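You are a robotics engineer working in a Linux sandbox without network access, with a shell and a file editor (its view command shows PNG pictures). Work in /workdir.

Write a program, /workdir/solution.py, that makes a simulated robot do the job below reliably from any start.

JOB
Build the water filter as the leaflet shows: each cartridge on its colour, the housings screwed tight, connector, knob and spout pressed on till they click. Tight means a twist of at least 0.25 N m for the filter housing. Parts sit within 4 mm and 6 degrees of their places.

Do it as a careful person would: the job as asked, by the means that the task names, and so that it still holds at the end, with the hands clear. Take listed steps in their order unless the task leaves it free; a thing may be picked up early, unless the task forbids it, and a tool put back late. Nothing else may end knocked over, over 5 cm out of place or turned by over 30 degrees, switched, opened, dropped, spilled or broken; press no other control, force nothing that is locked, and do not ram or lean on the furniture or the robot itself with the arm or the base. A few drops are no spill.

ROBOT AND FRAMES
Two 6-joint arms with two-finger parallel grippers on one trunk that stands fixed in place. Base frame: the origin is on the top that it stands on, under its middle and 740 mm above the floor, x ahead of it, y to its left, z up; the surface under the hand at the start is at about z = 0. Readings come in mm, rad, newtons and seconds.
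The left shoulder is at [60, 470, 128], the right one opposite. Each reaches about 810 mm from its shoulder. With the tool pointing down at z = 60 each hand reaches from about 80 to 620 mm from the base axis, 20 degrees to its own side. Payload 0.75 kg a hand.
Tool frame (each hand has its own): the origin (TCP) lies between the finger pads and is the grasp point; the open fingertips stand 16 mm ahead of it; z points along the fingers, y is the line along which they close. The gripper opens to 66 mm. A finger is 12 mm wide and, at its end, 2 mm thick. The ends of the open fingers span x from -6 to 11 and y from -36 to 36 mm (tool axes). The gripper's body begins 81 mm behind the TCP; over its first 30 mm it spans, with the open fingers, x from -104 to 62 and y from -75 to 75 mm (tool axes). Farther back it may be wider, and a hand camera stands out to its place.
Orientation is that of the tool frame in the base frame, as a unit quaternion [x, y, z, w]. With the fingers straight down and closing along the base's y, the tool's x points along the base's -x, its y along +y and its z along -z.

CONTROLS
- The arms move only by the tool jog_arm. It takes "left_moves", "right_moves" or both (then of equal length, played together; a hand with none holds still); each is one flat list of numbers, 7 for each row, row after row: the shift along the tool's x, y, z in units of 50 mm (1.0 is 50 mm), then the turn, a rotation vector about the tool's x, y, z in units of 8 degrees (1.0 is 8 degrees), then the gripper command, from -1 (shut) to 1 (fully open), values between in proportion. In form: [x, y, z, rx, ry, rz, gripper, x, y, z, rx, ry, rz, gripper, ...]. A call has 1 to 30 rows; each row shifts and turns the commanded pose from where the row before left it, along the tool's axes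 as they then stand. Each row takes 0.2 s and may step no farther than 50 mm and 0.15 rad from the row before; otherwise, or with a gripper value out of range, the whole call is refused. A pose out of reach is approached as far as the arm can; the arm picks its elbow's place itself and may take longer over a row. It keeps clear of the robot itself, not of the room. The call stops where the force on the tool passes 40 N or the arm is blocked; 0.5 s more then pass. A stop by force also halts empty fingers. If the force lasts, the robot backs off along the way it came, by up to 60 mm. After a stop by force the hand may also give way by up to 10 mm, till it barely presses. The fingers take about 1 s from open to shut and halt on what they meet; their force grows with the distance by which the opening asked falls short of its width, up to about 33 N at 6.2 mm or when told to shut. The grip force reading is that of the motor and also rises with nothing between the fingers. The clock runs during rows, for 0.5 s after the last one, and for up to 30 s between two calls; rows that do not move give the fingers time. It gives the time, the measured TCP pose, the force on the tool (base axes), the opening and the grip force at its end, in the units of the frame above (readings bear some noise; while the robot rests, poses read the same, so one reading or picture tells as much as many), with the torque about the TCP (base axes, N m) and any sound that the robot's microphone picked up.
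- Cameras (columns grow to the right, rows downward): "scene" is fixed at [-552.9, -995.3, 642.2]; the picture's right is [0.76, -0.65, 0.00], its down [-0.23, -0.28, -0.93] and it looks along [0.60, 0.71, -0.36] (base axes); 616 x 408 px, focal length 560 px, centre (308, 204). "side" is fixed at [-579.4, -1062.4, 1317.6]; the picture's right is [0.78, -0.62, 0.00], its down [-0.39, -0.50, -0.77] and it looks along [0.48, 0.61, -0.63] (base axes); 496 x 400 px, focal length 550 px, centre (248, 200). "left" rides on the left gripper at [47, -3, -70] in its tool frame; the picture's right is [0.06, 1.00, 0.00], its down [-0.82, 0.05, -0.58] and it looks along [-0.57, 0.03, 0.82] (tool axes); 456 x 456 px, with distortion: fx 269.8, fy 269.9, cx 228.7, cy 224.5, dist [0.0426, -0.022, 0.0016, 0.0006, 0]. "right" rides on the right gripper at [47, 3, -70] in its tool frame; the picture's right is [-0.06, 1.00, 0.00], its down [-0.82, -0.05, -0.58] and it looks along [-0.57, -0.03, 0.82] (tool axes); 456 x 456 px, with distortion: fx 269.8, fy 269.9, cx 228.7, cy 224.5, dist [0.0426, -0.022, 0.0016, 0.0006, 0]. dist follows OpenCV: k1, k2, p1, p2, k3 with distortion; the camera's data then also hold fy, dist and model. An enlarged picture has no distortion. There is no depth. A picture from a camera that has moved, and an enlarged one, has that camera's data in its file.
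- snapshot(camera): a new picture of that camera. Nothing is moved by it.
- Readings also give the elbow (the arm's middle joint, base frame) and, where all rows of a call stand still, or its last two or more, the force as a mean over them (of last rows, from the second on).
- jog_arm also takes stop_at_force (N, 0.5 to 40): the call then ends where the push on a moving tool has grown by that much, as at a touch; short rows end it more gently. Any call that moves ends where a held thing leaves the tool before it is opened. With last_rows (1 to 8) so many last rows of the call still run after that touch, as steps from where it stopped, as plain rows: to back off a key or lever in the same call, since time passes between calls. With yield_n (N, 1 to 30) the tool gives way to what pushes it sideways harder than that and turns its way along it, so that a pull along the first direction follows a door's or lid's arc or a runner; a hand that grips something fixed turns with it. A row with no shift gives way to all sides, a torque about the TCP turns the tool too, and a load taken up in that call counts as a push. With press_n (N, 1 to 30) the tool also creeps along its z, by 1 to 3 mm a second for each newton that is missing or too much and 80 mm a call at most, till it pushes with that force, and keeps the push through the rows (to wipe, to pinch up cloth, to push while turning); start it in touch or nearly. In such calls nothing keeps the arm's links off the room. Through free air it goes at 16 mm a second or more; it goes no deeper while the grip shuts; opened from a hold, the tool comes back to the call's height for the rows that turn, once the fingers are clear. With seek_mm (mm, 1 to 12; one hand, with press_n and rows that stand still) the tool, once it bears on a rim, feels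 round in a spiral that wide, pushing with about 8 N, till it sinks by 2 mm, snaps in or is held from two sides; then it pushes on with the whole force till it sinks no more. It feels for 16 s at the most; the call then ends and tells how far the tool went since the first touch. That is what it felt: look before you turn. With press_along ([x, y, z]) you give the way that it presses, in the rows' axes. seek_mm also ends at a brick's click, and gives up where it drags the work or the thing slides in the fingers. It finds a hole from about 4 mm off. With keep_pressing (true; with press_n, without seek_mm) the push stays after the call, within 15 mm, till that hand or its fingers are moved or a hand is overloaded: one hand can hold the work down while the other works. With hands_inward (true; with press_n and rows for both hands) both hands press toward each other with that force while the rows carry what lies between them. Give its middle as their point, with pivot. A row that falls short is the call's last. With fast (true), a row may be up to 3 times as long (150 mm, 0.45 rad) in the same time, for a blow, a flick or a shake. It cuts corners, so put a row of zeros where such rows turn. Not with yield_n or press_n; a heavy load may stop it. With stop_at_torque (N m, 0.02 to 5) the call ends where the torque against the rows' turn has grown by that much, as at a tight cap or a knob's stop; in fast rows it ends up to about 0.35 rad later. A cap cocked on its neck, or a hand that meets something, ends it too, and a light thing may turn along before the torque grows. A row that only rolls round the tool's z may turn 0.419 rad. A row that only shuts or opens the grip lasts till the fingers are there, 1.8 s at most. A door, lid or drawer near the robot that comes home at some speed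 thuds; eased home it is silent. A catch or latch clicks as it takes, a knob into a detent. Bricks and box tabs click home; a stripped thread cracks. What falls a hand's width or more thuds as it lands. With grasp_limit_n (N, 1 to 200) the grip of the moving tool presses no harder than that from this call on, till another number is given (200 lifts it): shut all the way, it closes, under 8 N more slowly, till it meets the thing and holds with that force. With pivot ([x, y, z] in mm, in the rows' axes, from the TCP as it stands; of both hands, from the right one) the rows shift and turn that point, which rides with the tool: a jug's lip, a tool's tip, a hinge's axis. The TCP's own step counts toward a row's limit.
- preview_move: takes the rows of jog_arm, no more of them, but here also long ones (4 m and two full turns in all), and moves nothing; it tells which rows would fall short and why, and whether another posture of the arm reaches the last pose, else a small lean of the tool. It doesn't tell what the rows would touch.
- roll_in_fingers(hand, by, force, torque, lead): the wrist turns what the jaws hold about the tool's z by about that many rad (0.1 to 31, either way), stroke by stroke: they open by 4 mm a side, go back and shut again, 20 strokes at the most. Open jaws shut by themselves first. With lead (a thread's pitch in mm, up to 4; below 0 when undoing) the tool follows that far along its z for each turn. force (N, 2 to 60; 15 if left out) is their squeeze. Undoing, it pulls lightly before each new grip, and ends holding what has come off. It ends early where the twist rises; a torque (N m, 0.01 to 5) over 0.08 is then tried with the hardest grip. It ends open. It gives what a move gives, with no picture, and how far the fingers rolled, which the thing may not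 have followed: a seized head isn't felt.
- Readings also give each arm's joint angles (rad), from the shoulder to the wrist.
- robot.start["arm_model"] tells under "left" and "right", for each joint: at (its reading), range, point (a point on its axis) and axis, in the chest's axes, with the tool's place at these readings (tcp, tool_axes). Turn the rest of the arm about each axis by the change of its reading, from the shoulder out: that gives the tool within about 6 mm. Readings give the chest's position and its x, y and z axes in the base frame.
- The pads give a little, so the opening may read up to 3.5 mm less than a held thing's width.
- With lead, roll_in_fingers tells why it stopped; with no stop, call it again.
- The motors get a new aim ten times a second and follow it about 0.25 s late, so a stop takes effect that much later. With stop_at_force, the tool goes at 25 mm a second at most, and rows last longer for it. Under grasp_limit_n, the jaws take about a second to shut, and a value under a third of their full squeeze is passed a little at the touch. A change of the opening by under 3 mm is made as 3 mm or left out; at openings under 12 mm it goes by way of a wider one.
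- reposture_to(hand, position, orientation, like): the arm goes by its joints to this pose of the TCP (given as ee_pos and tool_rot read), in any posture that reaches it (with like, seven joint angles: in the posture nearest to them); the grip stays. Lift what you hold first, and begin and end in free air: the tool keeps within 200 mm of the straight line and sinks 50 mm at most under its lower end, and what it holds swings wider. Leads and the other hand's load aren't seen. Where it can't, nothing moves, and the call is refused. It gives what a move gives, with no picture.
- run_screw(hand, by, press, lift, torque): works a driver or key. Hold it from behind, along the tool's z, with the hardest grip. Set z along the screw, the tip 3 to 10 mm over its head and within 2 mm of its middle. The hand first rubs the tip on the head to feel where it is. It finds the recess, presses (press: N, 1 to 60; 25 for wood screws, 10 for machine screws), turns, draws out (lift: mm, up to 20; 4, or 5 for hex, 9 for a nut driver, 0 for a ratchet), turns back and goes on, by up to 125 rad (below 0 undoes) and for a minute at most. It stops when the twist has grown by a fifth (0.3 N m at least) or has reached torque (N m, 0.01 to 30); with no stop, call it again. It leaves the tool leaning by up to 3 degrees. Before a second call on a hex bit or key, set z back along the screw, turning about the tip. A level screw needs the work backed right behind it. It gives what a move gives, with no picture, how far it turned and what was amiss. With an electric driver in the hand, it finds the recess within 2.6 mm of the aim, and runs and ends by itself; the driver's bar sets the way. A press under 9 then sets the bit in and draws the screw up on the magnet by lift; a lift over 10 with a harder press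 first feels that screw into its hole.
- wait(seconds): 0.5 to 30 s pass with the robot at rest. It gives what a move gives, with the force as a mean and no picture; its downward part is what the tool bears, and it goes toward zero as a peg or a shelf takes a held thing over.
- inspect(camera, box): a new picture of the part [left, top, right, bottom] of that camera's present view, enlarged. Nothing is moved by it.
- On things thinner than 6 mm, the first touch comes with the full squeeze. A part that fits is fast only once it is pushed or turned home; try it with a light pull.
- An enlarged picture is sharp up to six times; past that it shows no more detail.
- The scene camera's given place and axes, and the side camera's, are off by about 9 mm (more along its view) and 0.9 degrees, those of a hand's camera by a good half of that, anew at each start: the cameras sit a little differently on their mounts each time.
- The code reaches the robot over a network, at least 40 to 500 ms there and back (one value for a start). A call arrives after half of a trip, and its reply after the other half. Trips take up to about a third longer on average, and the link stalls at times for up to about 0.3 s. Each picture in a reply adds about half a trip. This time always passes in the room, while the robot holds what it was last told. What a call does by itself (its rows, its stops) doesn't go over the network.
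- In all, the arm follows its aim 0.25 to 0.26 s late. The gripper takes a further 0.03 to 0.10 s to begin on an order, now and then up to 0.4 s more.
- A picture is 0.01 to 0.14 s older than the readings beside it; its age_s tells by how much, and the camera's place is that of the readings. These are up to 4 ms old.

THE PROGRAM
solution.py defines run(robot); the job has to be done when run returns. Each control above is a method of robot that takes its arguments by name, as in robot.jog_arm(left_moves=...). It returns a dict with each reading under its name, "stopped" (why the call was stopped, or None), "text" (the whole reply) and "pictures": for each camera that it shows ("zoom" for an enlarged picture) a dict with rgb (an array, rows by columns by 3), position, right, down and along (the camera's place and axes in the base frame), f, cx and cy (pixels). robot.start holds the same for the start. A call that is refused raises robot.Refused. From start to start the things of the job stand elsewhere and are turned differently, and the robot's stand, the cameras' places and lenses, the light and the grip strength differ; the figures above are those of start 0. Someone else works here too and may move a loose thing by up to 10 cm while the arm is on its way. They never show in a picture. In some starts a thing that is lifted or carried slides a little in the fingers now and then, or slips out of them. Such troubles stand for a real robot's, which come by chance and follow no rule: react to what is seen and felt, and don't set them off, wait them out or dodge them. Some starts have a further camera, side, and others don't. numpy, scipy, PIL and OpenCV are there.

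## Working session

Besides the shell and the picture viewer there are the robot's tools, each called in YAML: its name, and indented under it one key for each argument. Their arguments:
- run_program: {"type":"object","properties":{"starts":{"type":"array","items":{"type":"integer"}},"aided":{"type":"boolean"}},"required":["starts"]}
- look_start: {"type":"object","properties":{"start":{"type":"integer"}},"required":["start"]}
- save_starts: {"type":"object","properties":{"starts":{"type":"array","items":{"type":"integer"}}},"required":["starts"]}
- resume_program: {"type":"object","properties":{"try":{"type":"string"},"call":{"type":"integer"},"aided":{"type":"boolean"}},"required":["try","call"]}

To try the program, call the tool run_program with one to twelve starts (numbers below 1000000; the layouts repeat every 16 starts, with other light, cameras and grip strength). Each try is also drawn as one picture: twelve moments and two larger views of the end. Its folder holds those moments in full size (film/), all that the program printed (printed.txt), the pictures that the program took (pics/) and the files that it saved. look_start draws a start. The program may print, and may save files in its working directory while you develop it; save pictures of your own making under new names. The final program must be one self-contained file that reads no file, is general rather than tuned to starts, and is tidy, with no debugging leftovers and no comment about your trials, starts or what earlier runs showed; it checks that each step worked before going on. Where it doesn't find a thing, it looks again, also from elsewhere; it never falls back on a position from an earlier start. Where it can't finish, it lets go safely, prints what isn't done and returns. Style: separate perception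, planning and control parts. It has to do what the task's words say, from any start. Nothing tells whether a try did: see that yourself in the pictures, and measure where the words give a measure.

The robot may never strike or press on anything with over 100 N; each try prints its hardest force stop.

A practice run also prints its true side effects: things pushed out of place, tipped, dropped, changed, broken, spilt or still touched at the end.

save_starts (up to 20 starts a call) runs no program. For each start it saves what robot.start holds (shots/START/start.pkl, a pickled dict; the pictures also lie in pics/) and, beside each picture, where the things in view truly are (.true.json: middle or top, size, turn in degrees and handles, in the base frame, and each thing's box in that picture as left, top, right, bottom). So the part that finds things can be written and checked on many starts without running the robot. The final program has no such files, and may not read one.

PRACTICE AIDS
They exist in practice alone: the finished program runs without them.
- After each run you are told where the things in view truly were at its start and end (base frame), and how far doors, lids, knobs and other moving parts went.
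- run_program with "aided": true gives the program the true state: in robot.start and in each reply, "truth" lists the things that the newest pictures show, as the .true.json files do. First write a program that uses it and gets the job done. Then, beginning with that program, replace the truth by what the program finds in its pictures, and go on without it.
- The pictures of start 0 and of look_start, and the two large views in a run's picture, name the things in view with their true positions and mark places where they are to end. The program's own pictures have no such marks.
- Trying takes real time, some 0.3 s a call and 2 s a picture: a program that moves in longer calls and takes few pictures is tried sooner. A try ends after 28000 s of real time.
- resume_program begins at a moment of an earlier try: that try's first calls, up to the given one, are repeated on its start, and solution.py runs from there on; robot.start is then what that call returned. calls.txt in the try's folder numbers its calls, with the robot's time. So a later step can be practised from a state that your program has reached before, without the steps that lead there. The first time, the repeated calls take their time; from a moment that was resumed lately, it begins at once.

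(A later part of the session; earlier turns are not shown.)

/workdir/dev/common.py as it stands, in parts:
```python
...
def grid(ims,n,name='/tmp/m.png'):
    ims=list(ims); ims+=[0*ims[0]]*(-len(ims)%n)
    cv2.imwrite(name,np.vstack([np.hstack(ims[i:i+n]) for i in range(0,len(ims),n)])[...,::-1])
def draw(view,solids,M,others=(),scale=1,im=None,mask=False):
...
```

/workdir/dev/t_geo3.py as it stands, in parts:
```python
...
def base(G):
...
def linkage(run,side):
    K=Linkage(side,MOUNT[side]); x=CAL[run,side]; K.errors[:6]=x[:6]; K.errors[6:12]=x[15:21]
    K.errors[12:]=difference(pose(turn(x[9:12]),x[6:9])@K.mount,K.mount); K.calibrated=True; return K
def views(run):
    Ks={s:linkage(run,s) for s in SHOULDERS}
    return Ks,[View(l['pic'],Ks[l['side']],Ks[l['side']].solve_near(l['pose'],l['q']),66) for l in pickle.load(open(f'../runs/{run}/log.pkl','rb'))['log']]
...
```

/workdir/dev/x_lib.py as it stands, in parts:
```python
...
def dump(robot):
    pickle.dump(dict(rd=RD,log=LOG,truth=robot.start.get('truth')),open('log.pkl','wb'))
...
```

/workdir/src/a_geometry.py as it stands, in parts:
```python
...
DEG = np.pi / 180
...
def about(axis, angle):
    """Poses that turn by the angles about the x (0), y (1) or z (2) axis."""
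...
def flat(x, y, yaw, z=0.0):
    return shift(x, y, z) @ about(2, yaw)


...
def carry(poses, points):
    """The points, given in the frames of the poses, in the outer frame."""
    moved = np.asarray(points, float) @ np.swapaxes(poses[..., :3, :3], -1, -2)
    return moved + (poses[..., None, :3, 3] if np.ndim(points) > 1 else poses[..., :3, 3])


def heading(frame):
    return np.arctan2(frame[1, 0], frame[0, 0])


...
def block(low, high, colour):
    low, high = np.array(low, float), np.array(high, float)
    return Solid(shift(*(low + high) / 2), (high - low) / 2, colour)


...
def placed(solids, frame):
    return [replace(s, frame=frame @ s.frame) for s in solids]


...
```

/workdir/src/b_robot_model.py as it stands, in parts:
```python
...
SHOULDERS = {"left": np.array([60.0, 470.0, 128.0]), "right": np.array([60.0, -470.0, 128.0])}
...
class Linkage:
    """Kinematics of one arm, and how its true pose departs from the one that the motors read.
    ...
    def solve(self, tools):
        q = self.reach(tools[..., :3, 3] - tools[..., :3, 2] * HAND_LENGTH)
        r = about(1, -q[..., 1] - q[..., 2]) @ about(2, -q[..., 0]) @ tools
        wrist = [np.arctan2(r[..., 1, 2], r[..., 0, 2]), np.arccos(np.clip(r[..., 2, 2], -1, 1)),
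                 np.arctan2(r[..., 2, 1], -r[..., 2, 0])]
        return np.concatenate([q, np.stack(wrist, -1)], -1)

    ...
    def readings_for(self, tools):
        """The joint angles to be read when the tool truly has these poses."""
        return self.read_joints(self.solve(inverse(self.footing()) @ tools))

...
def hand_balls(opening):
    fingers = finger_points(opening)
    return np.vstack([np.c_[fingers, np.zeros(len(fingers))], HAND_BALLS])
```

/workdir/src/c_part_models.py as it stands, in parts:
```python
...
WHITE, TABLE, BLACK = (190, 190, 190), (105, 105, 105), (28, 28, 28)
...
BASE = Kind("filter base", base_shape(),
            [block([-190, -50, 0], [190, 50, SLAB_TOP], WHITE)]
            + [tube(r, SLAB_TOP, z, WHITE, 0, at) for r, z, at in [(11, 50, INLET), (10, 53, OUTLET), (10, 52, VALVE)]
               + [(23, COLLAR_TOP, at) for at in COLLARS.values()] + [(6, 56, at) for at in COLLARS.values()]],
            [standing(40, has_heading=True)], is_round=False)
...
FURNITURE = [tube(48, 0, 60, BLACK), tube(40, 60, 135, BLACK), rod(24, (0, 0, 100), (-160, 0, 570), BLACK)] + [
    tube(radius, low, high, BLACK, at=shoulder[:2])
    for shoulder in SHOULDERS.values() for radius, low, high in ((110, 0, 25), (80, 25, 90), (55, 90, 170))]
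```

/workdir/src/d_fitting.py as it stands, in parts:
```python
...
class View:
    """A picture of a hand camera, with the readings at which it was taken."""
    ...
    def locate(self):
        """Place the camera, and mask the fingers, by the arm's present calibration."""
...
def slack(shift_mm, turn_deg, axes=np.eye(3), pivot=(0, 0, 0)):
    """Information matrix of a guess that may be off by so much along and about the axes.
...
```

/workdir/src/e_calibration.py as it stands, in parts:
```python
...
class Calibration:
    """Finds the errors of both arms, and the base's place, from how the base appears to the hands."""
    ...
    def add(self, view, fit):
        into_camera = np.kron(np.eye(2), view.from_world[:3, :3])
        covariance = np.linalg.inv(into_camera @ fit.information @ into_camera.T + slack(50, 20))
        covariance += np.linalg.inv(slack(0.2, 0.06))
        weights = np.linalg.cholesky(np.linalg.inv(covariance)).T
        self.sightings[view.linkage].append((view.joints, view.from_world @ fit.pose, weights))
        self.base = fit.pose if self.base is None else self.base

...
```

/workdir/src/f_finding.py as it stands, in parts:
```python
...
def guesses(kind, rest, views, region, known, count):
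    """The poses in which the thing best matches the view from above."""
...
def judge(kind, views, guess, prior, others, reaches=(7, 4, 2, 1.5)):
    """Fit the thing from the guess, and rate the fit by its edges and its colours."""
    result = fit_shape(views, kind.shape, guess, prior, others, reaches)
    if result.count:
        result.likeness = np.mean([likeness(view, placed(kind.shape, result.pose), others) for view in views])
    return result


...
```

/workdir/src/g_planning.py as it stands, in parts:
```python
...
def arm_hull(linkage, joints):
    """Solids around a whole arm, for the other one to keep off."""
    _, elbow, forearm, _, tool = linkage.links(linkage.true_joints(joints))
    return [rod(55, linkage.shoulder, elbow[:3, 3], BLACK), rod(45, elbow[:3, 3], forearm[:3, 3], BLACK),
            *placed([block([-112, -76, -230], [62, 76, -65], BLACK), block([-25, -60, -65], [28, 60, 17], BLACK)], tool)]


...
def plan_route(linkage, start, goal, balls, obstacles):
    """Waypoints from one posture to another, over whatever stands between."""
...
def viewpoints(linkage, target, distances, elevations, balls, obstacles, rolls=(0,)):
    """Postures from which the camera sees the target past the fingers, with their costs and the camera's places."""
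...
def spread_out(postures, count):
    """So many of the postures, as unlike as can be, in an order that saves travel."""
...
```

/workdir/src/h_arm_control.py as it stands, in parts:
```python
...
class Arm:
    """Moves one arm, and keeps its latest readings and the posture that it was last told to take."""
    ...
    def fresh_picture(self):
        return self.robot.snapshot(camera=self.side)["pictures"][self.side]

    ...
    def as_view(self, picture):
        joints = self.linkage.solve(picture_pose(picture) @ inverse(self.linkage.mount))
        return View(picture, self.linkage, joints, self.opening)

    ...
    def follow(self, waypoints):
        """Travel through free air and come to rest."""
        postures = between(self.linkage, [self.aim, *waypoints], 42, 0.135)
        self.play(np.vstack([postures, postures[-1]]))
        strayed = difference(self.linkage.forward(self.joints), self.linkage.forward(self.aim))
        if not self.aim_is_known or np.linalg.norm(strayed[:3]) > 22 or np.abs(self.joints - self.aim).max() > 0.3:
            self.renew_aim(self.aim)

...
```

```bash
cd /workdir && cat src/f_finding.py src/g_planning.py src/h_arm_control.py
```

```text
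# ======================================================================
# Perception: finding things
# ======================================================================

CELL = 3.0
WHOLE_TABLE = np.array([[-30, -660], [690, 690]])
OPEN_TABLE = lattice(np.arange(20, 480, 15), np.arange(-560, 620, 15), 0)


def colour_features(rgb):
    """Brightness and two colour differences, such that light and colour cast only add to them."""
    r, g, b = np.moveaxis(np.log(np.asarray(rgb, np.float32) + 25), -1, 0)
    return np.stack([(r + g + b) / 3, 0.9 * (r - g), 0.7 * (b - (r + g) / 2)], -1)


def covered(view, solids):
    """Mask of the pixels that the solids take up."""
    mask = np.zeros(view.rgb.shape[:2], np.uint8)
    for s in solids:
        if s.is_round:
            corners = np.vstack([circle(s.radius + 1, z) for z in (-s.half[2], s.half[2])])
        else:
            corners = lattice(*(np.linspace(-h, h, 5) for h in s.half + 1))
        points = carry(view.from_world @ s.frame, corners)
        points = points[points[:, 2] > 10]
        if len(points):
            cv2.fillConvexPoly(mask, cv2.convexHull(view.pixels(points).round().astype(np.int32)), 1)
    return mask > 0


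def overhead(views, level, region, known):
    """The plane at that height as the views show it, the bare table being zero; and where it is seen."""
    xs, ys = (np.arange(low, high, CELL) for low, high in region.T)
    cells = np.stack([*np.meshgrid(xs, ys, indexing="ij"), np.full((len(xs), len(ys)), level)], -1)
    total, weight = np.zeros(cells.shape, np.float32), np.zeros(cells.shape[:2], np.float32)
    for view in views:
        hidden = covered(view, known) | ~view.clear
        table = view.project(OPEN_TABLE)
        table = table[view.shows(table)].round().astype(int)
        table = table[~hidden[table[:, 1], table[:, 0]]]
        if len(table) < 5:
            continue
        features = colour_features(view.image) - np.median(colour_features(view.image[table[:, 1], table[:, 0]]), 0)
        pixels = view.project(cells)
        seen = view.shows(pixels) & (view.sample(pixels, hidden.astype(np.float32)) < 0.1)
        share = seen * (300 / np.linalg.norm(cells - view.pose[:3, 3], axis=-1)) ** 4
        total += share[..., None] * view.sample(pixels, features)
        weight += share
    return cells, total / np.maximum(weight, 1e-6)[..., None], weight > 0


def solid_features(solids, which):
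    colours = np.array([s.colour for s in solids] + [TABLE], float)
    return colour_features(np.nan_to_num(colours, nan=150)[which])


def template(kind, frame):
    """The thing seen from above, with a mask of it and a margin around it."""
    steps = np.arange(-int(kind.size / 2 / CELL) - 6, int(kind.size / 2 / CELL) + 7) * CELL
    rays = unit(lattice(steps, steps, -4000))
    lowered = shift(z=-4000) @ frame
    _, which = cast(placed(kind.shape, lowered), rays)
    inside = (cast(placed(kind.hull, lowered), rays)[1] >= 0).reshape(len(steps), -1)
    mask = cv2.distanceTransform((~inside).astype(np.uint8), cv2.DIST_L2, 3) < np.clip(kind.size / 4, 9, 18) / CELL
    features = solid_features(kind.shape, which).reshape(*mask.shape, 3)
    return cv2.GaussianBlur(features, (0, 0), 0.8), mask.astype(np.float32)


def resemblance(picture, features, mask, yaw):
    """Correlation of the picture with the turned template, at each cell; faint contrast counts less."""
    middle = (len(mask) - 1) / 2
    turning = cv2.getRotationMatrix2D((middle, middle), yaw / DEG, 1)
    mask = cv2.warpAffine(mask, turning, mask.shape)
    features = cv2.warpAffine(features, turning, mask.shape, borderMode=cv2.BORDER_REPLICATE)
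    features -= np.einsum("ijc,ij->c", features, mask) / mask.sum()
    energy = np.einsum("ijc,ijc,ij", features, features, mask)

    def summed(image, kernel):
        return cv2.filter2D(image, -1, kernel, borderType=cv2.BORDER_CONSTANT)

    agreement = sum(summed(picture[..., c], features[..., c] * mask) for c in range(3))
    variance = summed((picture ** 2).sum(-1), mask) - (summed(picture, mask) ** 2).sum(-1) / mask.sum()
    return agreement / np.sqrt(energy * (np.maximum(variance, 0) + 0.25 * energy))


def guesses(kind, rest, views, region, known, count):
    """The poses in which the thing best matches the view from above."""
    margin = kind.size / 2 + 18
    cells, picture, _ = overhead(views, rest.level, region + [[-margin], [margin]], known)
    features, mask = template(kind, rest.pose)
    yaws = np.arange(0, 360, 15 if kind.size < 130 else 7.5) * DEG if rest.has_heading else [0.0]
    scores = np.array([resemblance(picture, features, mask, yaw) for yaw in yaws])
    best = scores.max(0) * ((cells[..., :2] >= region[0]) & (cells[..., :2] <= region[1])).all(-1)
    found = []
    while len(found) < count and best.max() > 0.25:
        i, j = np.unravel_index(best.argmax(), best.shape)
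        found.append(flat(*cells[i, j, :2], yaws[scores[:, i, j].argmax()]))
        best[np.linalg.norm(cells - cells[i, j], axis=-1) < min(kind.size / 2, 45)] = 0
    turns = (0, np.pi) if rest.has_heading else (0,)
    return [place @ about(2, angle) @ rest.pose for place in found for angle in turns]


def likeness(view, solids, others):
    """Correlation between the colours that the view shows on and around the solids, and those expected."""
    solids, others = placed(solids, view.from_world), placed(others, view.from_world)
    corners = np.vstack([carry(s.frame, lattice(*np.outer(s.half, [-1, 1]))) for s in solids])
    spots = np.clip(corners[:, :2] / np.maximum(corners[:, 2:], 10), -1, 1)
    low, high = spots.min(0), spots.max(0)
    rays = unit(lattice(*np.linspace(low - (high - low) / 6, high + (high - low) / 6, 36).T, 1))
    scene = solids + in_front_of(others, rays)
    _, which = cast(scene, rays)
    own = (which >= 0) & (which < len(solids))
    pixels = view.pixels(100 * rays)
    near = cv2.dilate(own.reshape(36, 36).astype(np.uint8), np.ones((9, 9))).ravel() > 0
    use = near & view.shows(pixels)
    if (use & own).sum() < 12:
        return 0.0
    expected, seen = solid_features(scene, which[use]), colour_features(view.sample(pixels[use][None])[0])
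    expected, seen = expected - expected.mean(0), seen - seen.mean(0)
    energy = (expected ** 2).sum() + 1e-6
    return (expected * seen).sum() / np.sqrt(energy * ((seen ** 2).sum() + 0.1 * energy))


def views_of(kind, frame, views, others, count=3):
    """The views that show the thing best: whole, large and not hidden."""
    points = carry(frame, surface_points(kind.hull))
    merits = []
    for view in views:
        local = carry(view.from_world, points)
        shown = view.shows(view.pixels(local)) & (local[:, 2] > 20)
        if others and shown.any():
            shown &= cast(placed(others, view.from_world), unit(local))[0] > np.linalg.norm(local, axis=1) - 15
        merits.append((shown.mean() > 0.25) * shown.mean() ** 2 * view.focal[0] / np.linalg.norm(local.mean(0)))
    return [views[k] for k in np.argsort(merits)[::-1][:count] if merits[k] > 0]


def surface_points(solids):
    return np.vstack([carry(s.frame, lattice(*np.outer(s.half, [-0.6, 0, 0.6]))) for s in solids])


def resting_slack(kind, frame, shift_mm):
    """How far a thing that rests on something may be from the pose."""
    upright_and_round = kind.is_round and abs(frame[2, 2]) > 0.9
    return slack((shift_mm, shift_mm, 1.5), (0.4, 0.4, 0.01 if upright_and_round else shift_mm * 1.5),
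                 pivot=frame[:3, :3] @ kind.middle)


def judge(kind, views, guess, prior, others, reaches=(7, 4, 2, 1.5)):
    """Fit the thing from the guess, and rate the fit by its edges and its colours."""
    result = fit_shape(views, kind.shape, guess, prior, others, reaches)
    if result.count:
        result.likeness = np.mean([likeness(view, placed(kind.shape, result.pose), others) for view in views])
    return result


def find(kind, views, others, region=WHOLE_TABLE, rests=None, count=4, hiding=None):
    """Fits of the kind within the region, best first."""
    fits = []
    for rest in rests or kind.rests:
        for guess in guesses(kind, rest, views, region, others if hiding is None else hiding, count):
            best_views = views_of(kind, guess, views, others)
            if best_views:
                fits.append(judge(kind, best_views, guess, resting_slack(kind, guess, 6), others))
    return sorted(fits, key=lambda fit: -fit.merit)


# ======================================================================
# Planning
# ======================================================================

STANDOFF, LIFT = 85.0, 45.0
AZIMUTHS = about(2, np.arange(24) * 15 * DEG)


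def surface_balls(solids):
    """Balls (x, y, z, radius) that fill out round solids."""
    balls = []
    for s in solids:
        radius = min(s.radius, s.half[2], 9.0)
        for z in np.linspace(-1, 1, 2 + int(s.half[2] / 10)) * (s.half[2] - radius):
            centres = circle(s.radius - radius, z, 1 + int((s.radius - radius) / 2))
            balls.append(np.c_[carry(s.frame, centres), np.full(len(centres), radius)])
    return np.vstack(balls)


def clearances(linkage, joints, balls, obstacles):
    """How far the forearm, and the balls that ride with the tool, stay from the obstacles and the table."""
    _, elbow, forearm, _, tool = (linkage.footing() @ link for link in linkage.links(linkage.true_joints(joints)))
    along = np.linspace(0.15, 1, 6)[:, None]
    arm = elbow[..., None, :3, 3] * (1 - along) + forearm[..., None, :3, 3] * along
    centres = np.concatenate([carry(tool, balls[:, :3]), arm], -2)
    radii = np.r_[balls[:, 3], np.full(len(along), 36.0)]
    return (distance_to(obstacles, centres, 85.0) - radii).min(-1), (centres[..., 2] - radii).min(-1)


def arm_hull(linkage, joints):
    """Solids around a whole arm, for the other one to keep off."""
    _, elbow, forearm, _, tool = linkage.links(linkage.true_joints(joints))
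    return [rod(55, linkage.shoulder, elbow[:3, 3], BLACK), rod(45, elbow[:3, 3], forearm[:3, 3], BLACK),
            *placed([block([-112, -76, -230], [62, 76, -65], BLACK), block([-25, -60, -65], [28, 60, 17], BLACK)], tool)]


def posture_costs(linkage, tools, way, balls, obstacles, least=1.0):
    """Cost of moving straight between each tool pose and that pose shifted by `way`; infinite if it can't be done."""
    path = np.repeat(tools[:, None], 4, 1)
    path[..., :3, 3] += np.array([0, 0.15, 0.5, 1])[:, None] * np.broadcast_to(way, (len(tools), 3))[:, None]
    joints = linkage.readings_for(path)
    margin = joint_margin(joints).min(1)
    sweep = np.nan_to_num(np.abs(np.diff(joints, axis=1))).max((1, 2))
    costs = np.full(len(tools), np.inf)
    able = (margin > 0.07) & (sweep < 0.6)
    if able.any():
        gap, floor = (c.min(1) for c in clearances(linkage, joints[able], balls, obstacles))
        cost = 2 * (np.maximum(0.35 - margin[able], 0) / 0.28) ** 2 + sweep[able]
        cost += (np.abs(joints[able, 0]) @ [0, 0, 0, 0.2, 0, 0.08]) ** 2 + 0.15 * np.maximum(joints[able, 0, 4] - 1.6, 0)
        cost += 3 * (np.maximum(12 - gap, 0) / 10) ** 2 + 0.5 * np.maximum(30 - gap, 0) / 30
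        costs[able] = np.where((gap > least) & (floor > 0.3), cost, np.inf)
    return costs


def jaw_opening(grip):
    return min(FULL_OPENING, grip.width + 18)


def grip_costs(linkage, kind, part_poses, choices, obstacles, rise):
    """Cost of each grip (rows) on the part at each pose (columns).

    The open hand comes or goes along its fingers, and the part goes or comes straight up or down.
    """
    costs = []
    for grip in choices:
        balls = hand_balls(jaw_opening(grip))
        tools = part_poses @ grip.tool
        cost = posture_costs(linkage, tools, -STANDOFF * tools[:, :3, 2], balls, obstacles)
        able = np.isfinite(cost)
        cost[able] = (cost[able] + posture_costs(linkage, tools[able], rise * UP, balls, obstacles)) / 2
        costs.append(cost + 12 * np.abs(tools[:, 2, 1]))
    return np.array(costs)


def fitting_grips(kind):
    """The grips at which the hand, on its way in, keeps off the part itself."""
    fitting = []
    for grip in kind.grips:
        balls = hand_balls(jaw_opening(grip))
        path = np.array([grip.tool @ shift(z=-back) for back in np.linspace(0, STANDOFF, 12)])
        gaps = distance_to(kind.hull, carry(path, balls[:, :3])) - balls[:, 3]
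        if gaps.min() > 2 and gaps[:, balls[:, 3] > 0].min() > 6:
            fitting.append(grip)
    return fitting


@dataclass
class Transfer:
    """How one arm takes a part to a goal. The turns are those about the part's own axis."""
    cost: float
    linkage: Linkage = None
    grip: Grip = None
    pick_turn: np.ndarray = None
    place_turn: np.ndarray = None


def turns_of(kind):
    return AZIMUTHS if kind.is_round else AZIMUTHS[:1]


def best_transfer(kind, picks, places):
    """The cheapest way, given for each arm the costs of all grips at the part and at the goal."""
    best, choices = Transfer(np.inf), fitting_grips(kind)
    for linkage in picks:
        totals = picks[linkage].min(1) + places[linkage].min(1) + [grip.cost for grip in choices]
        k = totals.argmin()
        if totals[k] < best.cost:
            turns = turns_of(kind)
            best = Transfer(totals[k], linkage, choices[k], turns[picks[linkage][k].argmin()],
                            turns[places[linkage][k].argmin()])
    return best


def costs_at(linkages, kind, part_pose, obstacles, rise=LIFT):
    choices = fitting_grips(kind)
    return {linkage: grip_costs(linkage, kind, part_pose @ turns_of(kind), choices, obstacles, rise)
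            for linkage in linkages}


def raised(linkage, joints, height):
    """The posture with the tool lifted to the height, and drawn in where the arm is too short for that."""
    _, _, forearm, _, tool = linkage.links(joints)
    wrist = forearm[:3, 3] - linkage.shoulder + max(height - tool[2, 3], 0) * UP
    wrist[2] = min(wrist[2], 520)
    wrist[:2] *= min(1.0, np.sqrt(592 ** 2 - wrist[2] ** 2) / np.hypot(*wrist[:2]))
    out = np.r_[linkage.reach(wrist + linkage.shoulder), joints[3:]]
    out[4] -= (out[1:3].sum() - joints[1:3].sum()) * np.cos(joints[3])
    return np.clip(out, JOINT_LOW + 0.05, JOINT_HIGH - 0.05)


def between(linkage, waypoints, most_mm, most_turn):
    """Postures along the straight legs between the waypoints, spaced within the limits; without the first."""
    postures = []
    for a, b in zip(waypoints, waypoints[1:]):
        fine = linkage.forward(np.linspace(a, b, 13))
        steps = np.array([difference(p, q) for p, q in zip(fine, fine[1:])])
        need = max(np.linalg.norm(steps[:, :3], axis=1).max() / most_mm,
                   np.linalg.norm(steps[:, 3:], axis=1).max() / most_turn)
        postures += list(np.linspace(a, b, int(12 * need) + 2)[1:])
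    return np.array(postures)


def plan_route(linkage, start, goal, balls, obstacles):
    """Waypoints from one posture to another, over whatever stands between."""
    def gaps_at(postures):
        return np.minimum(*clearances(linkage, postures, balls, obstacles))

    heights = (0, 150, 210, 280, 350, 420)
    routes = [[start, goal]] + [[start, raised(linkage, start, a), raised(linkage, goal, b), goal]
                                for a, b in itertools.product(heights, heights) if 0 < a + b and abs(a - b) < 160]
    drawn_in = [np.r_[q[0], -0.55, 1.6, 0, 1.9, q[5]] for q in (start, goal)]
    routes.append([start, raised(linkage, start, 300), *drawn_in, raised(linkage, goal, 300), goal])
    needed = min(12.0, gaps_at(np.array([start, goal])).min() - 2)
    best, least = None, np.inf
    for route in routes:
        postures = between(linkage, route, 18, 0.14)
        gaps = gaps_at(postures)
        cost = len(postures) + (np.maximum(45 - gaps, 0) ** 2).sum() / 60
        if gaps.min() > needed and cost < least:
            best, least = route, cost
        if best is route and gaps.min() > 45:
            break
    if best is None:
        raise Trouble("there is no free way for the arm")
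    return best


def viewpoints(linkage, target, distances, elevations, balls, obstacles, rolls=(0,)):
    """Postures from which the camera sees the target past the fingers, with their costs and the camera's places."""
    bearing = np.arctan2(*(target - linkage.shoulder)[1::-1])
    options = np.array(list(itertools.product(distances, elevations, np.arange(-120, 121, 20), rolls)), float)
    distance, (elevation, azimuth, roll) = options[:, 0], options[:, 1:].T * DEG
    sights = shift(*target) @ about(2, bearing + azimuth) @ about(1, np.pi / 2 + elevation) @ about(2, roll)
    sights[:, :3, 3] -= distance[:, None] * sights[:, :3, 2]
    tools = sights @ about(1, 19 * DEG) @ shift(*-linkage.camera_mount()[:3, 3])
    costs = posture_costs(linkage, tools, np.zeros(3), balls, obstacles, least=30)
    able = np.isfinite(costs) & (tools[:, 2, 3] > 70)
    return linkage.readings_for(tools[able]), costs[able], sights[able, :3, 3]


def spread_out(postures, count):
    """So many of the postures, as unlike as can be, in an order that saves travel."""
    scaled = postures * [2.5, 2, 2, 1.2, 1.5, 0.8]
    chosen = [np.linalg.norm(scaled - scaled.mean(0), axis=1).argmin()]
    while len(chosen) < min(count, len(postures)):
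        chosen.append(np.linalg.norm(scaled[:, None] - scaled[chosen], axis=2).min(1).argmax())
    order = [chosen.pop(0)]
    while chosen:
        order.append(chosen.pop(np.linalg.norm(scaled[chosen] - scaled[order[-1]], axis=1).argmin()))
    return postures[order]


# ======================================================================
# Control: one arm
# ======================================================================


class Arm:
    """Moves one arm, and keeps its latest readings and the posture that it was last told to take."""

    def __init__(self, robot, side):
        self.robot, self.side = robot, side
        reading = self.read_pose(robot.start)
        self.linkage = Linkage(side, inverse(reading) @ picture_pose(self.fresh_picture()))
        self.heard = []
        self.take(robot.start)
        self.aim, self.aim_is_known = self.joints, False
        self.jaws = self.opening
        self.held_width = None

    def read_pose(self, reply):
        return pose(Rotation.from_quat(reply[f"{self.side}_tool_rot"]).as_matrix(), reply[f"{self.side}_ee_pos"])

    def take(self, reply):
        self.joints = self.linkage.solve(self.read_pose(reply))
        self.force = np.array(reply[f"{self.side}_wrist_force"])
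        self.opening = reply[f"{self.side}_gripper_width"]
        if reply.get("heard"):
            self.heard.append(str(reply["heard"]))

    @property
    def tool(self):
        return self.linkage.true_tool(self.joints)

    def fresh_picture(self):
        return self.robot.snapshot(camera=self.side)["pictures"][self.side]

    def view(self, target=None, size=None):
        """A new picture; with a target, one that is enlarged to about that size (mm) around it."""
        return self.as_view(self.fresh_picture() if target is None else self.enlarged(target, size))

    def enlarged(self, target, size):
        x, y, depth = carry(inverse(self.tool @ self.linkage.camera_mount()), target)
        depth = max(depth, 30.0)
        half = np.clip(135 * size / depth, 45, 228)
        centre = np.clip(228 + 270 * np.array([x, y]) / depth, half, 456 - half)
        box = [int(v) for v in (*(centre - half), *(centre + half))]
        return self.robot.inspect(camera=self.side, box=box)["pictures"]["zoom"]

    def as_view(self, picture):
        joints = self.linkage.solve(picture_pose(picture) @ inverse(self.linkage.mount))
        return View(picture, self.linkage, joints, self.opening)

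    def play(self, postures):
        """Run through the postures, a row each."""
        poses = self.linkage.forward(np.vstack([self.aim, postures]))
        steps = inverse(poses[:-1]) @ poses[1:]
        rows = np.c_[steps[:, :3, 3] / 50, turn_vector(steps[:, :3, :3]) / (8 * DEG),
                     np.full(len(steps), min(2 * self.jaws / FULL_OPENING - 1, 1.0))]
        for first in range(0, len(rows), 30):
            reply = self.robot.jog_arm(**{f"{self.side}_moves": rows[first:first + 30].ravel().tolist()})
            self.take(reply)
            self.aim = postures[first:first + 30][-1]
            if reply["stopped"]:
                self.aim, self.aim_is_known = self.joints, False
                raise Trouble(f"the {self.side} arm stopped: {reply['stopped']}")
            if self.held_width and self.opening < 0.5 * self.held_width:
                raise Trouble("the part slipped out of the fingers")

    def renew_aim(self, joints):
        """Go to a posture by an absolute command, after which the aim is known again."""
        tool = self.linkage.forward(joints)
        like = np.insert(joints * JOINT_SIGNS[self.side], 2, 0.0)
        try:
            self.take(self.robot.reposture_to(hand=self.side, position=tool[:3, 3].tolist(), like=like.tolist(),
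                                              orientation=Rotation.from_matrix(tool[:3, :3]).as_quat().tolist()))
            self.aim, self.aim_is_known = joints, True
        except self.robot.Refused:
            self.aim = self.joints

    def follow(self, waypoints):
        """Travel through free air and come to rest."""
        postures = between(self.linkage, [self.aim, *waypoints], 42, 0.135)
        self.play(np.vstack([postures, postures[-1]]))
        strayed = difference(self.linkage.forward(self.joints), self.linkage.forward(self.aim))
        if not self.aim_is_known or np.linalg.norm(strayed[:3]) > 22 or np.abs(self.joints - self.aim).max() > 0.3:
            self.renew_aim(self.aim)

    def slide(self, way):
        """Shift the aim along a straight line, as far as the arm reaches."""
        count = 1 + int(np.linalg.norm(way) / 20)
        start = self.linkage.true_tool(self.aim)
        postures = self.linkage.readings_for(np.array([shift(*way * (k + 1) / count) @ start for k in range(count)]))
        jumps = np.abs(np.diff(np.vstack([self.aim, postures]), axis=0)).max(1)
        usable = np.cumprod((joint_margin(postures) > -0.08) & (jumps < 0.8)).astype(bool)
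        if not usable[0]:
            raise Trouble("the arm is at the end of its reach")
        self.play(postures[usable])

    def set_jaws(self, opening):
        self.jaws = opening
        self.play(self.aim[None])

    def steer(self, goal, point, along, advance):
        """One step: on by `advance` along the direction, and sideways till the point (tool frame) is on its line."""
        here = carry(self.tool, point)
        aside = carry(goal, point) - here
        aside -= along * (aside @ along)
        error = difference(goal, self.tool)[3:]
        size = np.linalg.norm(error)
        self.nudge(point, 0.8 * aside + advance * along, error * (min(0.7, 0.1 / size) if size > 0.5 * DEG else 0))

    def nudge(self, point, way, rotation=(0, 0, 0)):
        """Shift the aim, and turn it about the point (tool frame)."""
        aimed = self.linkage.true_tool(self.aim)
        axes = turn(rotation) @ aimed[:3, :3]
        target = pose(axes, carry(aimed, point) + way - axes @ point)
        change = self.linkage.readings_for(target) - self.linkage.readings_for(aimed)
        if not np.abs(change).max() < 0.7:
            raise Trouble("the arm is at the end of its reach")
        self.play(between(self.linkage, [self.aim, self.aim + change], 42, 0.135))
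```

```bash
cd /workdir && cat dev/common.py dev/build.sh dev/t_base0.py; cat dev/t_lay.py; python dev/t_lay.py | head -60; ls runs; ls shots/3 shots/3/pics
```

```text
import pickle,json,glob,time,os,sys
for f in sorted(glob.glob('/workdir/src/*.py')): exec(compile(open(f).read(),f,'exec'))
np.set_printoptions(precision=2,suppress=True,linewidth=200)
def grid(ims,n,name='/tmp/m.png'):
    ims=list(ims); ims+=[0*ims[0]]*(-len(ims)%n)
    cv2.imwrite(name,np.vstack([np.hstack(ims[i:i+n]) for i in range(0,len(ims),n)])[...,::-1])
def draw(view,solids,M,others=(),scale=1,im=None,mask=False):
    if im is None:
        im=view.rgb.copy()
        if mask: im[~view.clear]=im[~view.clear]//2+np.uint8([0,0,90])
        im=cv2.resize(im,None,fx=scale,fy=scale,interpolation=cv2.INTER_CUBIC)
    E=expected_edges(view,placed(solids,M),list(others))
    if E is not None:
        s=max(1,view.focal[0]/350); off,w=match_edges(view,E,1.5*s)
        for u,r,c in zip(E.pixels,off/s,w):
            cv2.circle(im,tuple(np.int32(((u+.5)*scale-.5)*16)),12,(0,255,0) if abs(r)<1 and c>.3 else (255,0,255),-1,cv2.LINE_AA,4)
    return im
def loadpic(f):
    p=json.load(open(f[:-4]+'.json')); p['rgb']=cv2.imread(f)[...,::-1].copy(); return p
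MOUNT={'left':pose(turn(np.array([-28.05,-26.47,83.67])*DEG),[47.3,-2.8,-70.4]),'right':pose(turn(np.array([-26.86,-28.56,90.25])*DEG),[47.3,2.85,-69.55])}
#!/bin/bash
# build.sh [extra files]: solution.py from the sources, with optional practice code appended
cd /workdir; cat src/*.py "$@" > solution.py
exec(open('common.py').read()); from t_lay import ALL
ims=[]
for s in range(16):
    st=pickle.load(open(f'../shots/{s}/start.pkl','rb')); T=[t for t in ALL[s] if t['name']=='filter base'][0]; B=flat(*T['centre'][:2],T['yaw']*DEG)
    for side in SHOULDERS:
        K=Linkage(side,MOUNT[side]); p=st['pictures'][side]; v=View(p,K,K.solve(picture_pose(p)@inverse(K.mount)),66)
        t=time.time(); gs=guesses(BASE,BASE.rests[0],[v],np.array([[60,-200],[480,300]]),[],2); t1=time.time()-t
        fs=[judge(BASE,[v],g,slack(20,(5,5,8)),[],(14,10,7,4,2,1.5)) for g in gs]
        fs.sort(key=lambda f:-f.merit)
        print(s,side,'%.1f %.1f'%(t1,time.time()-t),[(round(f.score,2),round(f.likeness,2),f.count) for f in fs[:3]],difference(fs[0].pose,B)/[1,1,1,DEG,DEG,DEG] if fs else '')
import json,glob,numpy as np,pickle
ALL={}
for s in range(16):
    d={}
    for f in sorted(glob.glob(f'/workdir/shots/{s}/pics/*.true.json')):
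        x=json.load(open(f))
        for t in (x if isinstance(x,list) else x['things']): d[(t['name'],tuple(t['centre']))]=t
    ALL[s]=list(d.values())
if __name__=='__main__':
  for s in range(16):
    st=pickle.load(open(f'/workdir/shots/{s}/start.pkl','rb'))
    print(s,'L',np.round(st['left_ee_pos']),'R',np.round(st['right_ee_pos']),list(st['pictures']))
    ab={'filter base':'BASE','sealing ring':'r','filter housing':'H','hose connector':'con','flow knob':'knob','filter spout':'spout','sediment cartridge':'cY','carbon cartridge':'cK','mineral cartridge':'cB'}
    print('   ',' '.join(f"{ab[t['name']]}({t['centre'][0]:.0f},{t['centre'][1]:.0f}"+(f",{t['yaw']:.0f}" if ab[t['name']] in('BASE','H','con','spout') else '')+(f",t{t['tilt']}" if ab[t['name']] in('H','con') and t['tilt']!=90 else '')+")" for t in sorted(ALL[s],key=lambda t:t['name']) if t['name'] in ab))
    print('    other:',' '.join(f"{t['name']}({t['centre'][0]:.0f},{t['centre'][1]:.0f})" for t in ALL[s] if t['name'] not in ab))
0 L [294. 398. 277.] R [ 396. -470.  203.] ['scene', 'right', 'left', 'side']
    cK(190,375) BASE(147,206,28) H(141,-276,56) H(233,10,174) H(308,-140,174) spout(430,-269,-19) knob(130,-153) con(466,70,80) cB(499,523) r(269,399) r(359,397) r(449,395) cY(238,536)
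    other: valve shroud(370,-495) valve shroud(370,-400) blue cross handle(265,-505)
1 L [287.  27. 258.] R [ 341. -241.  231.] ['scene', 'right', 'left', 'side']
    cK(199,410) BASE(295,-50,-90) H(411,-209,127) H(100,-170,165) H(513,-409,-176) spout(384,-392,-25) knob(155,-328) con(260,-320,161) cB(162,17) r(172,287) r(259,264) r(345,240) cY(437,168)
    other: spout holder(355,-363) filter leaflet(589,6) ribbed board(259,264)
2 L [338. 388. 269.] R [ 396. -469.  204.] ['scene', 'right', 'left', 'side']
    cK(136,337) BASE(305,135,-91) H(90,-292,-5) H(252,-118,179) H(441,132,58) spout(356,-307,-37) knob(114,-72) con(456,-20,131) cB(295,511) r(254,406) r(344,404) r(434,403) cY(433,301)
    other: valve shroud(370,-495) valve shroud(370,-400) blue cross handle(265,-505)
3 L [298. 189. 250.] R [342. -85. 229.] ['scene', 'right', 'left', 'side']
    cK(131,250) BASE(295,50,-90) H(233,-371,-117) H(446,-166,78) H(430,106,121) spout(504,-369,-41) knob(457,-64) con(209,-84,137) cB(446,275) r(184,354) r(274,350) r(364,345) cY(458,473)
    other: ribbed board(274,350) filter leaflet(609,50) spout holder(483,-333)
4 L [339.  98. 258.] R [ 302. -183.  255.] ['scene', 'right', 'left', 'side']
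    cK(373,195) BASE(229,16,-92) H(227,-268,-24) H(243,-390,167) H(79,-208,142) spout(421,-422,-45) knob(325,-129) con(325,-49,-135) cB(347,105) r(139,297) r(229,296) r(319,296) cY(285,429)
    other: filter leaflet(559,-51) spout holder(403,-385) ribbed board(229,296)
5 L [362. 293. 258.] R [288. -34. 274.] ['scene', 'right', 'left', 'side']
    cK(460,81) BASE(238,85,48) H(247,-386,-150) H(384,-185,20) H(190,-168,-96) spout(322,-324,-30) knob(468,-380) con(460,-311,-59) cB(148,316) r(261,341) r(351,328) r(440,316) cY(210,469)
    other: ribbed board(351,328) spout holder(295,-292) filter leaflet(611,48)
6 L [311. 168. 230.] R [ 336. -108.  230.] ['scene', 'right', 'left', 'side']
    cK(306,398) BASE(312,49,-94) H(106,-252,-17) H(141,-47,-105) H(428,-298,29) spout(319,-308,-35) knob(431,37) con(353,-232,2) cB(374,435) r(269,300) r(359,299) r(449,298) cY(180,370)
    other: ribbed board(359,299) spout holder(295,-274) filter leaflet(606,91)
7 L [301. 186. 288.] R [284. -51. 254.] ['scene', 'right', 'left', 'side']
    cK(325,453) BASE(277,73,-91) H(392,-128,56) H(385,61,-81) H(529,-133,171) spout(379,-327,-34) knob(191,-323) con(372,-202,150) cB(239,400) r(219,319) r(309,323) r(399,326) cY(426,185)
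    other: ribbed board(309,323) filter leaflet(579,163) spout holder(354,-294)
8 L [343.  80. 252.] R [ 314. -160.  230.] ['scene', 'right', 'left', 'side']
    cK(334,339) BASE(275,-35,-90) H(230,-432,90) H(431,-211,156) H(428,-73,154) spout(478,-480,-57) knob(123,-238) con(186,-201,-97) cB(462,37) r(315,235) r(404,232) r(494,230) cY(369,24)
    other: ribbed board(404,232) filter leaflet(613,-38) spout holder(468,-440)
9 L [312. 166. 275.] R [344. -75. 228.] ['scene', 'right', 'left', 'side']
    cK(418,423) BASE(211,67,-121) H(387,-414,156) H(201,-201,132) H(164,-336,130) spout(384,-317,-22) knob(444,-29) con(491,-270,76) cB(293,453) r(226,325) r(316,332) r(406,340) cY(528,416)
    other: filter leaflet(594,25) spout holder(353,-290) ribbed board(316,332)
10 L [300. 292. 343.] R [348. -57. 228.] ['scene', 'right', 'left', 'side']
    cK(586,433) BASE(283,106,-85) H(274,-211,100) H(450,-45,-145) H(447,68,100) spout(491,-248,-24) knob(87,-191) con(178,-82,112) cB(66,217) r(251,359) r(341,356) r(431,353) cY(306,529)
    other: spout holder(461,-219) filter leaflet(609,100) ribbed board(341,356)
11 L [363. 352. 307.] R [288. -10. 228.] ['scene', 'right', 'left', 'side']
    cK(243,506) BASE(372,157,80) H(207,-228,-13) H(209,-90,122) H(332,-118,147) spout(404,-296,-33) knob(177,118) con(137,-266,-141) cB(171,609) r(231,420) r(321,414) r(411,407) cY(524,461)
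    other: ribbed board(321,414) spout holder(378,-263) filter leaflet(605,143)
12 L [320. 456. 346.] R [ 395. -470.  203.] ['scene', 'right', 'left', 'side']
    cK(195,539) BASE(127,200,23) H(201,-14,-76,t0) H(517,-124,83) H(393,116,-176) spout(355,-88,-41) knob(92,29) con(160,-58,21) cB(182,399) r(279,456) r(369,453) r(459,449) cY(444,588)
    other: valve shroud(320,-445) valve shroud(320,-350) red cross handle(215,-355)
13 L [346. 235. 263.] R [340. -95. 229.] ['scene', 'right', 'left', 'side']
    cK(246,420) BASE(278,-19,-87) H(468,-291,-134) H(105,-306,20) H(116,-138,179) spout(327,-325,-19) knob(232,-443) con(380,-94,-149) cB(167,377) r(159,254) r(248,244) r(338,234) cY(397,448)
    other: ribbed board(248,244) filter leaflet(559,42) spout holder(295,-299)
14 L [312. 164. 230.] R [ 328. -131.  229.] ['scene', 'right', 'left', 'side']
    cK(474,366) BASE(153,-58,96) H(311,-256,-76) H(430,-130,-7) H(335,-38,144) spout(478,-469,-11) knob(387,-212) con(401,-398,-110) cB(312,415) r(166,224) r(252,252) r(337,280) cY(363,104)
    other: ribbed board(252,252) filter leaflet(609,-39) spout holder(443,-448)
15 L [312. 166. 230.] R [ 333. -117.  229.] ['scene', 'right', 'left', 'side']
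    cK(545,422) BASE(183,61,92) H(53,-208,-158) H(273,-271,-36) H(96,-317,-19) spout(422,-285,-39) knob(331,-115) con(495,-215,145) cB(379,127) r(195,366) r(283,350) r(372,334) cY(343,201)
    other: spout holder(400,-249) ribbed board(283,350) filter leaflet(602,128)
002_start3
003_start7
004_start3
005_start3
006_start3
007_start19
007_start3
007_start6
008_start3
008_start8
009_start3
010_start8
011_start3
012_start3
013_start3
014_start3
015_start3
016_start3
017_start3
018_start3
019_start3
020_start3
021_start3
022_start3
023_start3
024_start3
025_start3
026_start3
027_start3
027_start6
028_start3
shots/3:
pics
start.pkl

shots/3/pics:
000_left.json
000_left.png
000_left.true.json
000_right.json
000_right.png
000_right.true.json
000_scene.json
000_scene.png
000_scene.true.json
000_side.json
000_side.png
000_side.true.json
```

View /workdir/start0/pics/000_scene.png

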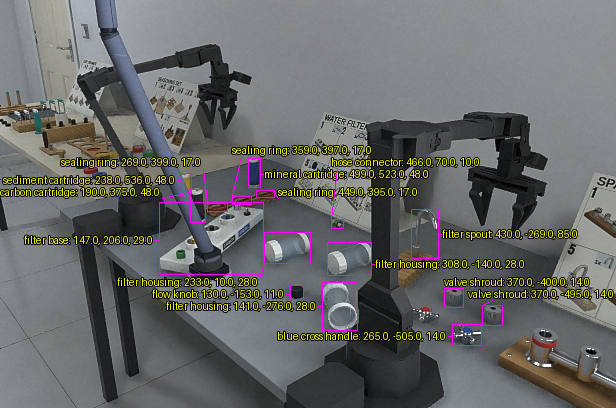

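View /workdir/start0/pics/000_side.png

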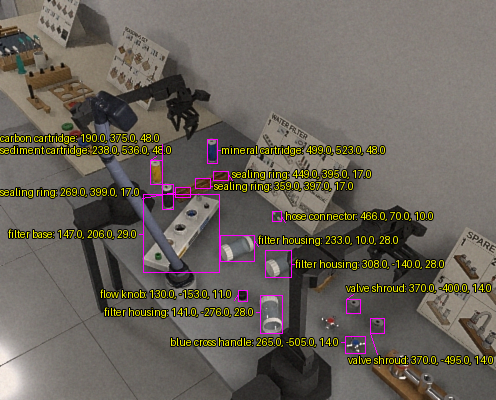

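```bash
cd /workdir && cat > src/f_scene.py <<'EOF'


@dataclass(eq=False)
class Thing:
    kind: Kind
    pose: np.ndarray

    @property
    def shape(self):
        return placed(self.kind.shape, self.pose)

    @property
    def hull(self):
        return placed(self.kind.hull, self.pose)

    @property
    def middle(self):
        return carry(self.pose, self.kind.middle)


def spot_base(view, expected=None):
    """The base in one view of an arm that may be well off its readings; None if it isn't clearly there."""
    wide = (14, 10, 7, 4, 2, 1.5)
    if expected is not None:
        fit = judge(BASE, [view], expected, slack(12, 3), FURNITURE, wide)
        if fit.merit > 0.52 and fit.count > 80:
            return fit
    region = WHOLE_TABLE if expected is None else expected[:2, 3] + [[-60], [60]]
    fits = [judge(BASE, [view], guess, slack(20, (5, 5, 8)), FURNITURE, wide)
            for guess in guesses(BASE, BASE.rests[0], [view], region, FURNITURE, 2)]
    return max((fit for fit in fits if fit.merit > 0.52 and fit.count > 80), key=lambda fit: fit.merit, default=None)
EOF
cat > dev/c1.py <<'EOF'

import pickle, time
UNEXPLORED = [block([-60, -900, 0], [760, 900, 175], BLACK), block([440, -900, 0], [760, 900, 280], BLACK),
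              block([715, -1200, 0], [900, 1200, 1200], BLACK)]
SURVEY = [(240, 350, 90), (360, 350, 60), (300, 450, 0), (360, 250, -90), (240, 150, -120)]
def mirrored(arm, x, y, yaw, z, lean):
    s = 1 if arm.side == 'left' else -1
    return arm.linkage.readings_for(flat(x, s * y, s * yaw * DEG, z) @ about(1, (180 + lean) * DEG))
def run(robot):
    T0=time.time()
    arms = [Arm(robot, side) for side in SHOULDERS]
    log=[]; views=[]
    def look(arm):
        p=arm.fresh_picture(); v=arm.as_view(p); views.append(v); log.append((arm.side,{k:p[k] for k in p},v.joints,v.opening)); return v
    def world(arm):
        other = arms[1 - arms.index(arm)]
        return FURNITURE[:3] + UNEXPLORED + arm_hull(other.linkage, other.joints)
    def go(arm, q):
        arm.follow(plan_route(arm.linkage, arm.joints, q, hand_balls(arm.opening), world(arm))[1:])
    def park(arm): go(arm, mirrored(arm, 243, 640, 43, 330, 0))
    for arm in arms: look(arm)
    for arm in arms: park(arm)
    print('parked', round(time.time()-T0))
    for arm in arms:
        for x, y, yaw in SURVEY:
            go(arm, mirrored(arm, x, y, yaw, 320, 10)); look(arm)
        park(arm)
    print('surveyed', round(time.time()-T0))
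    cal = Calibration([a.linkage for a in arms])
    fits=[]
    for v in [views[k] for k in (6, 11, 5, 10, 0, 1)]:
        f = spot_base(v, cal.base)
        if f:
            cal.add(v, f); cal.solve()
            for w in views: w.locate()
        fits.append(f and round(f.merit,2))
    print('base', fits, np.round(cal.base[:2,3]), round(heading(cal.base)/DEG), round(time.time()-T0))
    for arm in arms:
        qs, costs, eyes = viewpoints(arm.linkage, carry(cal.base,[0,0,35]), (290, 360, 450), (40, 55, 70, 85), hand_balls(66), world(arm), (-35, 0, 35))
        good = costs < np.sort(costs)[min(len(costs)-1, max(20,len(costs)//2))]
        fits=[]
        for q in spread_out(qs[good], 8):
            try: go(arm, q)
            except Trouble as e: print(e); continue
            v = look(arm); f = spot_base(v, cal.base)
            if f: cal.add(v, f); sol=cal.solve()
            fits.append(f and round(f.merit,2))
        park(arm)
        print(arm.side, len(qs), fits, round(sol.cost,1), round(time.time()-T0))
    print('base', np.round(cal.base[:2,3],1), round(heading(cal.base)/DEG,1))
    pickle.dump(dict(log=log, errors={a.side:a.linkage.errors for a in arms}, mounts={a.side:a.linkage.mount for a in arms}, base=cal.base), open('survey.pkl','wb'))
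EOF
dev/build.sh dev/c1.py && python -c "import solution"
```

```text
(no output)
```

run_program:
  starts: [0,1]

```text
start 0: the program ran to its end; ended at 134 s after 65 calls; force stops 0; side effects: none; picture: runs/029_start0/film.png
truly, at the start (base frame, mm): filter base middle [147.0, 206.0, 29.0], turned 28.0 degrees; sealing ring middle [269.0, 399.0, 17.0], turned -91.0 degrees; sediment cartridge middle [238.0, 536.0, 48.0], turned 106.0 degrees; sealing ring middle [359.0, 397.0, 17.0], turned -91.0 degrees; carbon cartridge middle [190.0, 375.0, 48.0], turned -101.0 degrees; sealing ring middle [449.0, 395.0, 17.0], turned -91.0 degrees; mineral cartridge middle [499.0, 523.0, 48.0], turned 85.0 degrees; filter housing middle [141.0, -276.0, 28.0], turned 56.0 degrees; filter housing middle [233.0, 10.0, 28.0], turned 174.0 degrees; filter housing middle [308.0, -140.0, 28.0], turned 174.0 degrees; hose connector middle [466.0, 70.0, 10.0], turned 80.0 degrees; flow knob middle [130.0, -153.0, 11.0], turned -31.0 degrees; filter spout middle [430.0, -269.0, 85.0], turned -19.0 degrees; valve shroud middle [370.0, -495.0, 14.0], turned -90.0 degrees; valve shroud middle [370.0, -400.0, 14.0], turned -90.0 degrees; blue cross handle middle [265.0, -505.0, 14.0], turned -30.0 degrees
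truly, at the end (base frame, mm): filter base middle [147.0, 206.0, 29.0], turned 28.0 degrees; sealing ring middle [269.0, 399.0, 17.0], turned -91.0 degrees; sediment cartridge middle [238.0, 536.0, 48.0], turned 106.0 degrees; sealing ring middle [359.0, 397.0, 17.0], turned -91.0 degrees; carbon cartridge middle [190.0, 375.0, 48.0], turned -101.0 degrees; sealing ring middle [449.0, 395.0, 17.0], turned -91.0 degrees; mineral cartridge middle [499.0, 523.0, 48.0], turned 85.0 degrees; filter housing middle [141.0, -276.0, 28.0], turned 56.0 degrees; filter housing middle [233.0, 10.0, 28.0], turned 174.0 degrees; filter housing middle [308.0, -140.0, 28.0], turned 174.0 degrees; hose connector middle [466.0, 70.0, 10.0], turned 80.0 degrees; flow knob middle [130.0, -153.0, 11.0], turned -31.0 degrees; filter spout middle [430.0, -269.0, 85.0], turned -19.0 degrees; blue cross handle middle [265.0, -505.0, 14.0], turned -30.0 degrees; valve shroud middle [370.0, -495.0, 14.0], turned -90.0 degrees; red cross handle middle [265.0, -405.0, 14.0], turned -70.0 degrees
parked 6
surveyed 33
base [np.float64(0.62), None, np.float64(0.66), None, np.float64(0.64), None] [155. 210.] 28 39
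left 225 [np.float64(0.65), np.float64(0.75), np.float64(0.71), np.float64(0.62), np.float64(0.58), np.float64(0.55), np.float64(0.7), np.float64(0.66)] 15.3 64
right 22 [None, np.float64(0.54), None, np.float64(0.62), np.float64(0.75), None, np.float64(0.56), np.float64(0.58)] 24.7 93
base [148.1 205.4] 26.5

start 1: the program ran to its end; ended at 120 s after 64 calls; force stops 0; side effects: none; picture: runs/029_start1/film.png
truly, at the start (base frame, mm): filter base middle [295.0, -50.0, 29.0], turned -90.0 degrees; sealing ring middle [172.0, 287.0, 17.0], turned -105.0 degrees; sediment cartridge middle [437.0, 168.0, 48.0], turned 62.0 degrees; sealing ring middle [259.0, 264.0, 17.0], turned -105.0 degrees; carbon cartridge middle [199.0, 410.0, 48.0], turned -20.0 degrees; sealing ring middle [345.0, 240.0, 17.0], turned -105.0 degrees; mineral cartridge middle [162.0, 17.0, 48.0], turned 79.0 degrees; filter housing middle [411.0, -209.0, 28.0], turned 127.0 degrees; filter housing middle [100.0, -170.0, 28.0], turned 165.0 degrees; filter housing middle [513.0, -409.0, 28.0], turned -176.0 degrees; hose connector middle [260.0, -320.0, 10.0], turned 161.0 degrees; flow knob middle [155.0, -328.0, 11.0], turned 45.0 degrees; filter spout middle [384.0, -392.0, 85.0], turned -25.0 degrees; spout holder middle [355.0, -363.0, 13.0], turned -85.0 degrees; filter leaflet middle [589.0, 6.0, 133.0], turned -90.0 degrees; ribbed board middle [259.0, 264.0, 7.0], turned -105.0 degrees
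truly, at the end (base frame, mm): filter base middle [295.0, -50.0, 29.0], turned -90.0 degrees; sealing ring middle [172.0, 287.0, 17.0], turned -105.0 degrees; sediment cartridge middle [437.0, 168.0, 48.0], turned 62.0 degrees; sealing ring middle [259.0, 264.0, 17.0], turned -105.0 degrees; carbon cartridge middle [199.0, 410.0, 48.0], turned -20.0 degrees; sealing ring middle [345.0, 240.0, 17.0], turned -105.0 degrees; mineral cartridge middle [162.0, 17.0, 48.0], turned 79.0 degrees; filter housing middle [411.0, -209.0, 28.0], turned 127.0 degrees; filter housing middle [100.0, -170.0, 28.0], turned 165.0 degrees; filter housing middle [513.0, -409.0, 28.0], turned -176.0 degrees; hose connector middle [260.0, -320.0, 10.0], turned 161.0 degrees; flow knob middle [155.0, -328.0, 11.0], turned 45.0 degrees; filter spout middle [384.0, -392.0, 85.0], turned -25.0 degrees; red cross handle middle [265.0, -605.0, 14.0], turned -70.0 degrees; blue cross handle middle [265.0, -705.0, 14.0], turned -30.0 degrees; valve shroud middle [370.0, -600.0, 14.0], turned -90.0 degrees
parked 7
surveyed 34
base [np.float64(0.64), np.float64(0.74), np.float64(0.56), np.float64(0.56), np.float64(0.83), np.float64(0.72)] [291. -51.] -90 39
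left 63 [np.float64(0.61), np.float64(0.63), np.float64(0.7), np.float64(0.69), np.float64(0.57), np.float64(0.55), np.float64(0.52), np.float64(0.52)] 16.0 68
right 155 [np.float64(0.76), np.float64(0.7), np.float64(0.58), np.float64(0.74), np.float64(0.61), np.float64(0.63), np.float64(0.57), np.float64(0.57)] 24.6 88
base [292.1 -50. ] -90.1
```

```bash
cd /workdir/dev && cat >> common.py <<'EOF'
def load_survey(d):
    D=pickle.load(open(d+'/survey.pkl','rb')); K={}
    for side in SHOULDERS:
        K[side]=Linkage(side,D['mounts'][side]); K[side].errors=D['errors'][side]; K[side].calibrated=True
    return K,[View(p,K[side],j,o) for side,p,j,o in D['log']],D['base']
EOF
cat > t1.py <<'EOF'
exec(open('common.py').read())
K,V,B=load_survey(sys.argv[1])
grid([draw(V[k],BASE.shape,B,FURNITURE,mask=True) for k in map(int,sys.argv[2:])],4)
EOF
python t1.py ../runs/029_start1 2 3 4 5 6 7 8 9 10 11 12 22
```

```text
(no output)
```

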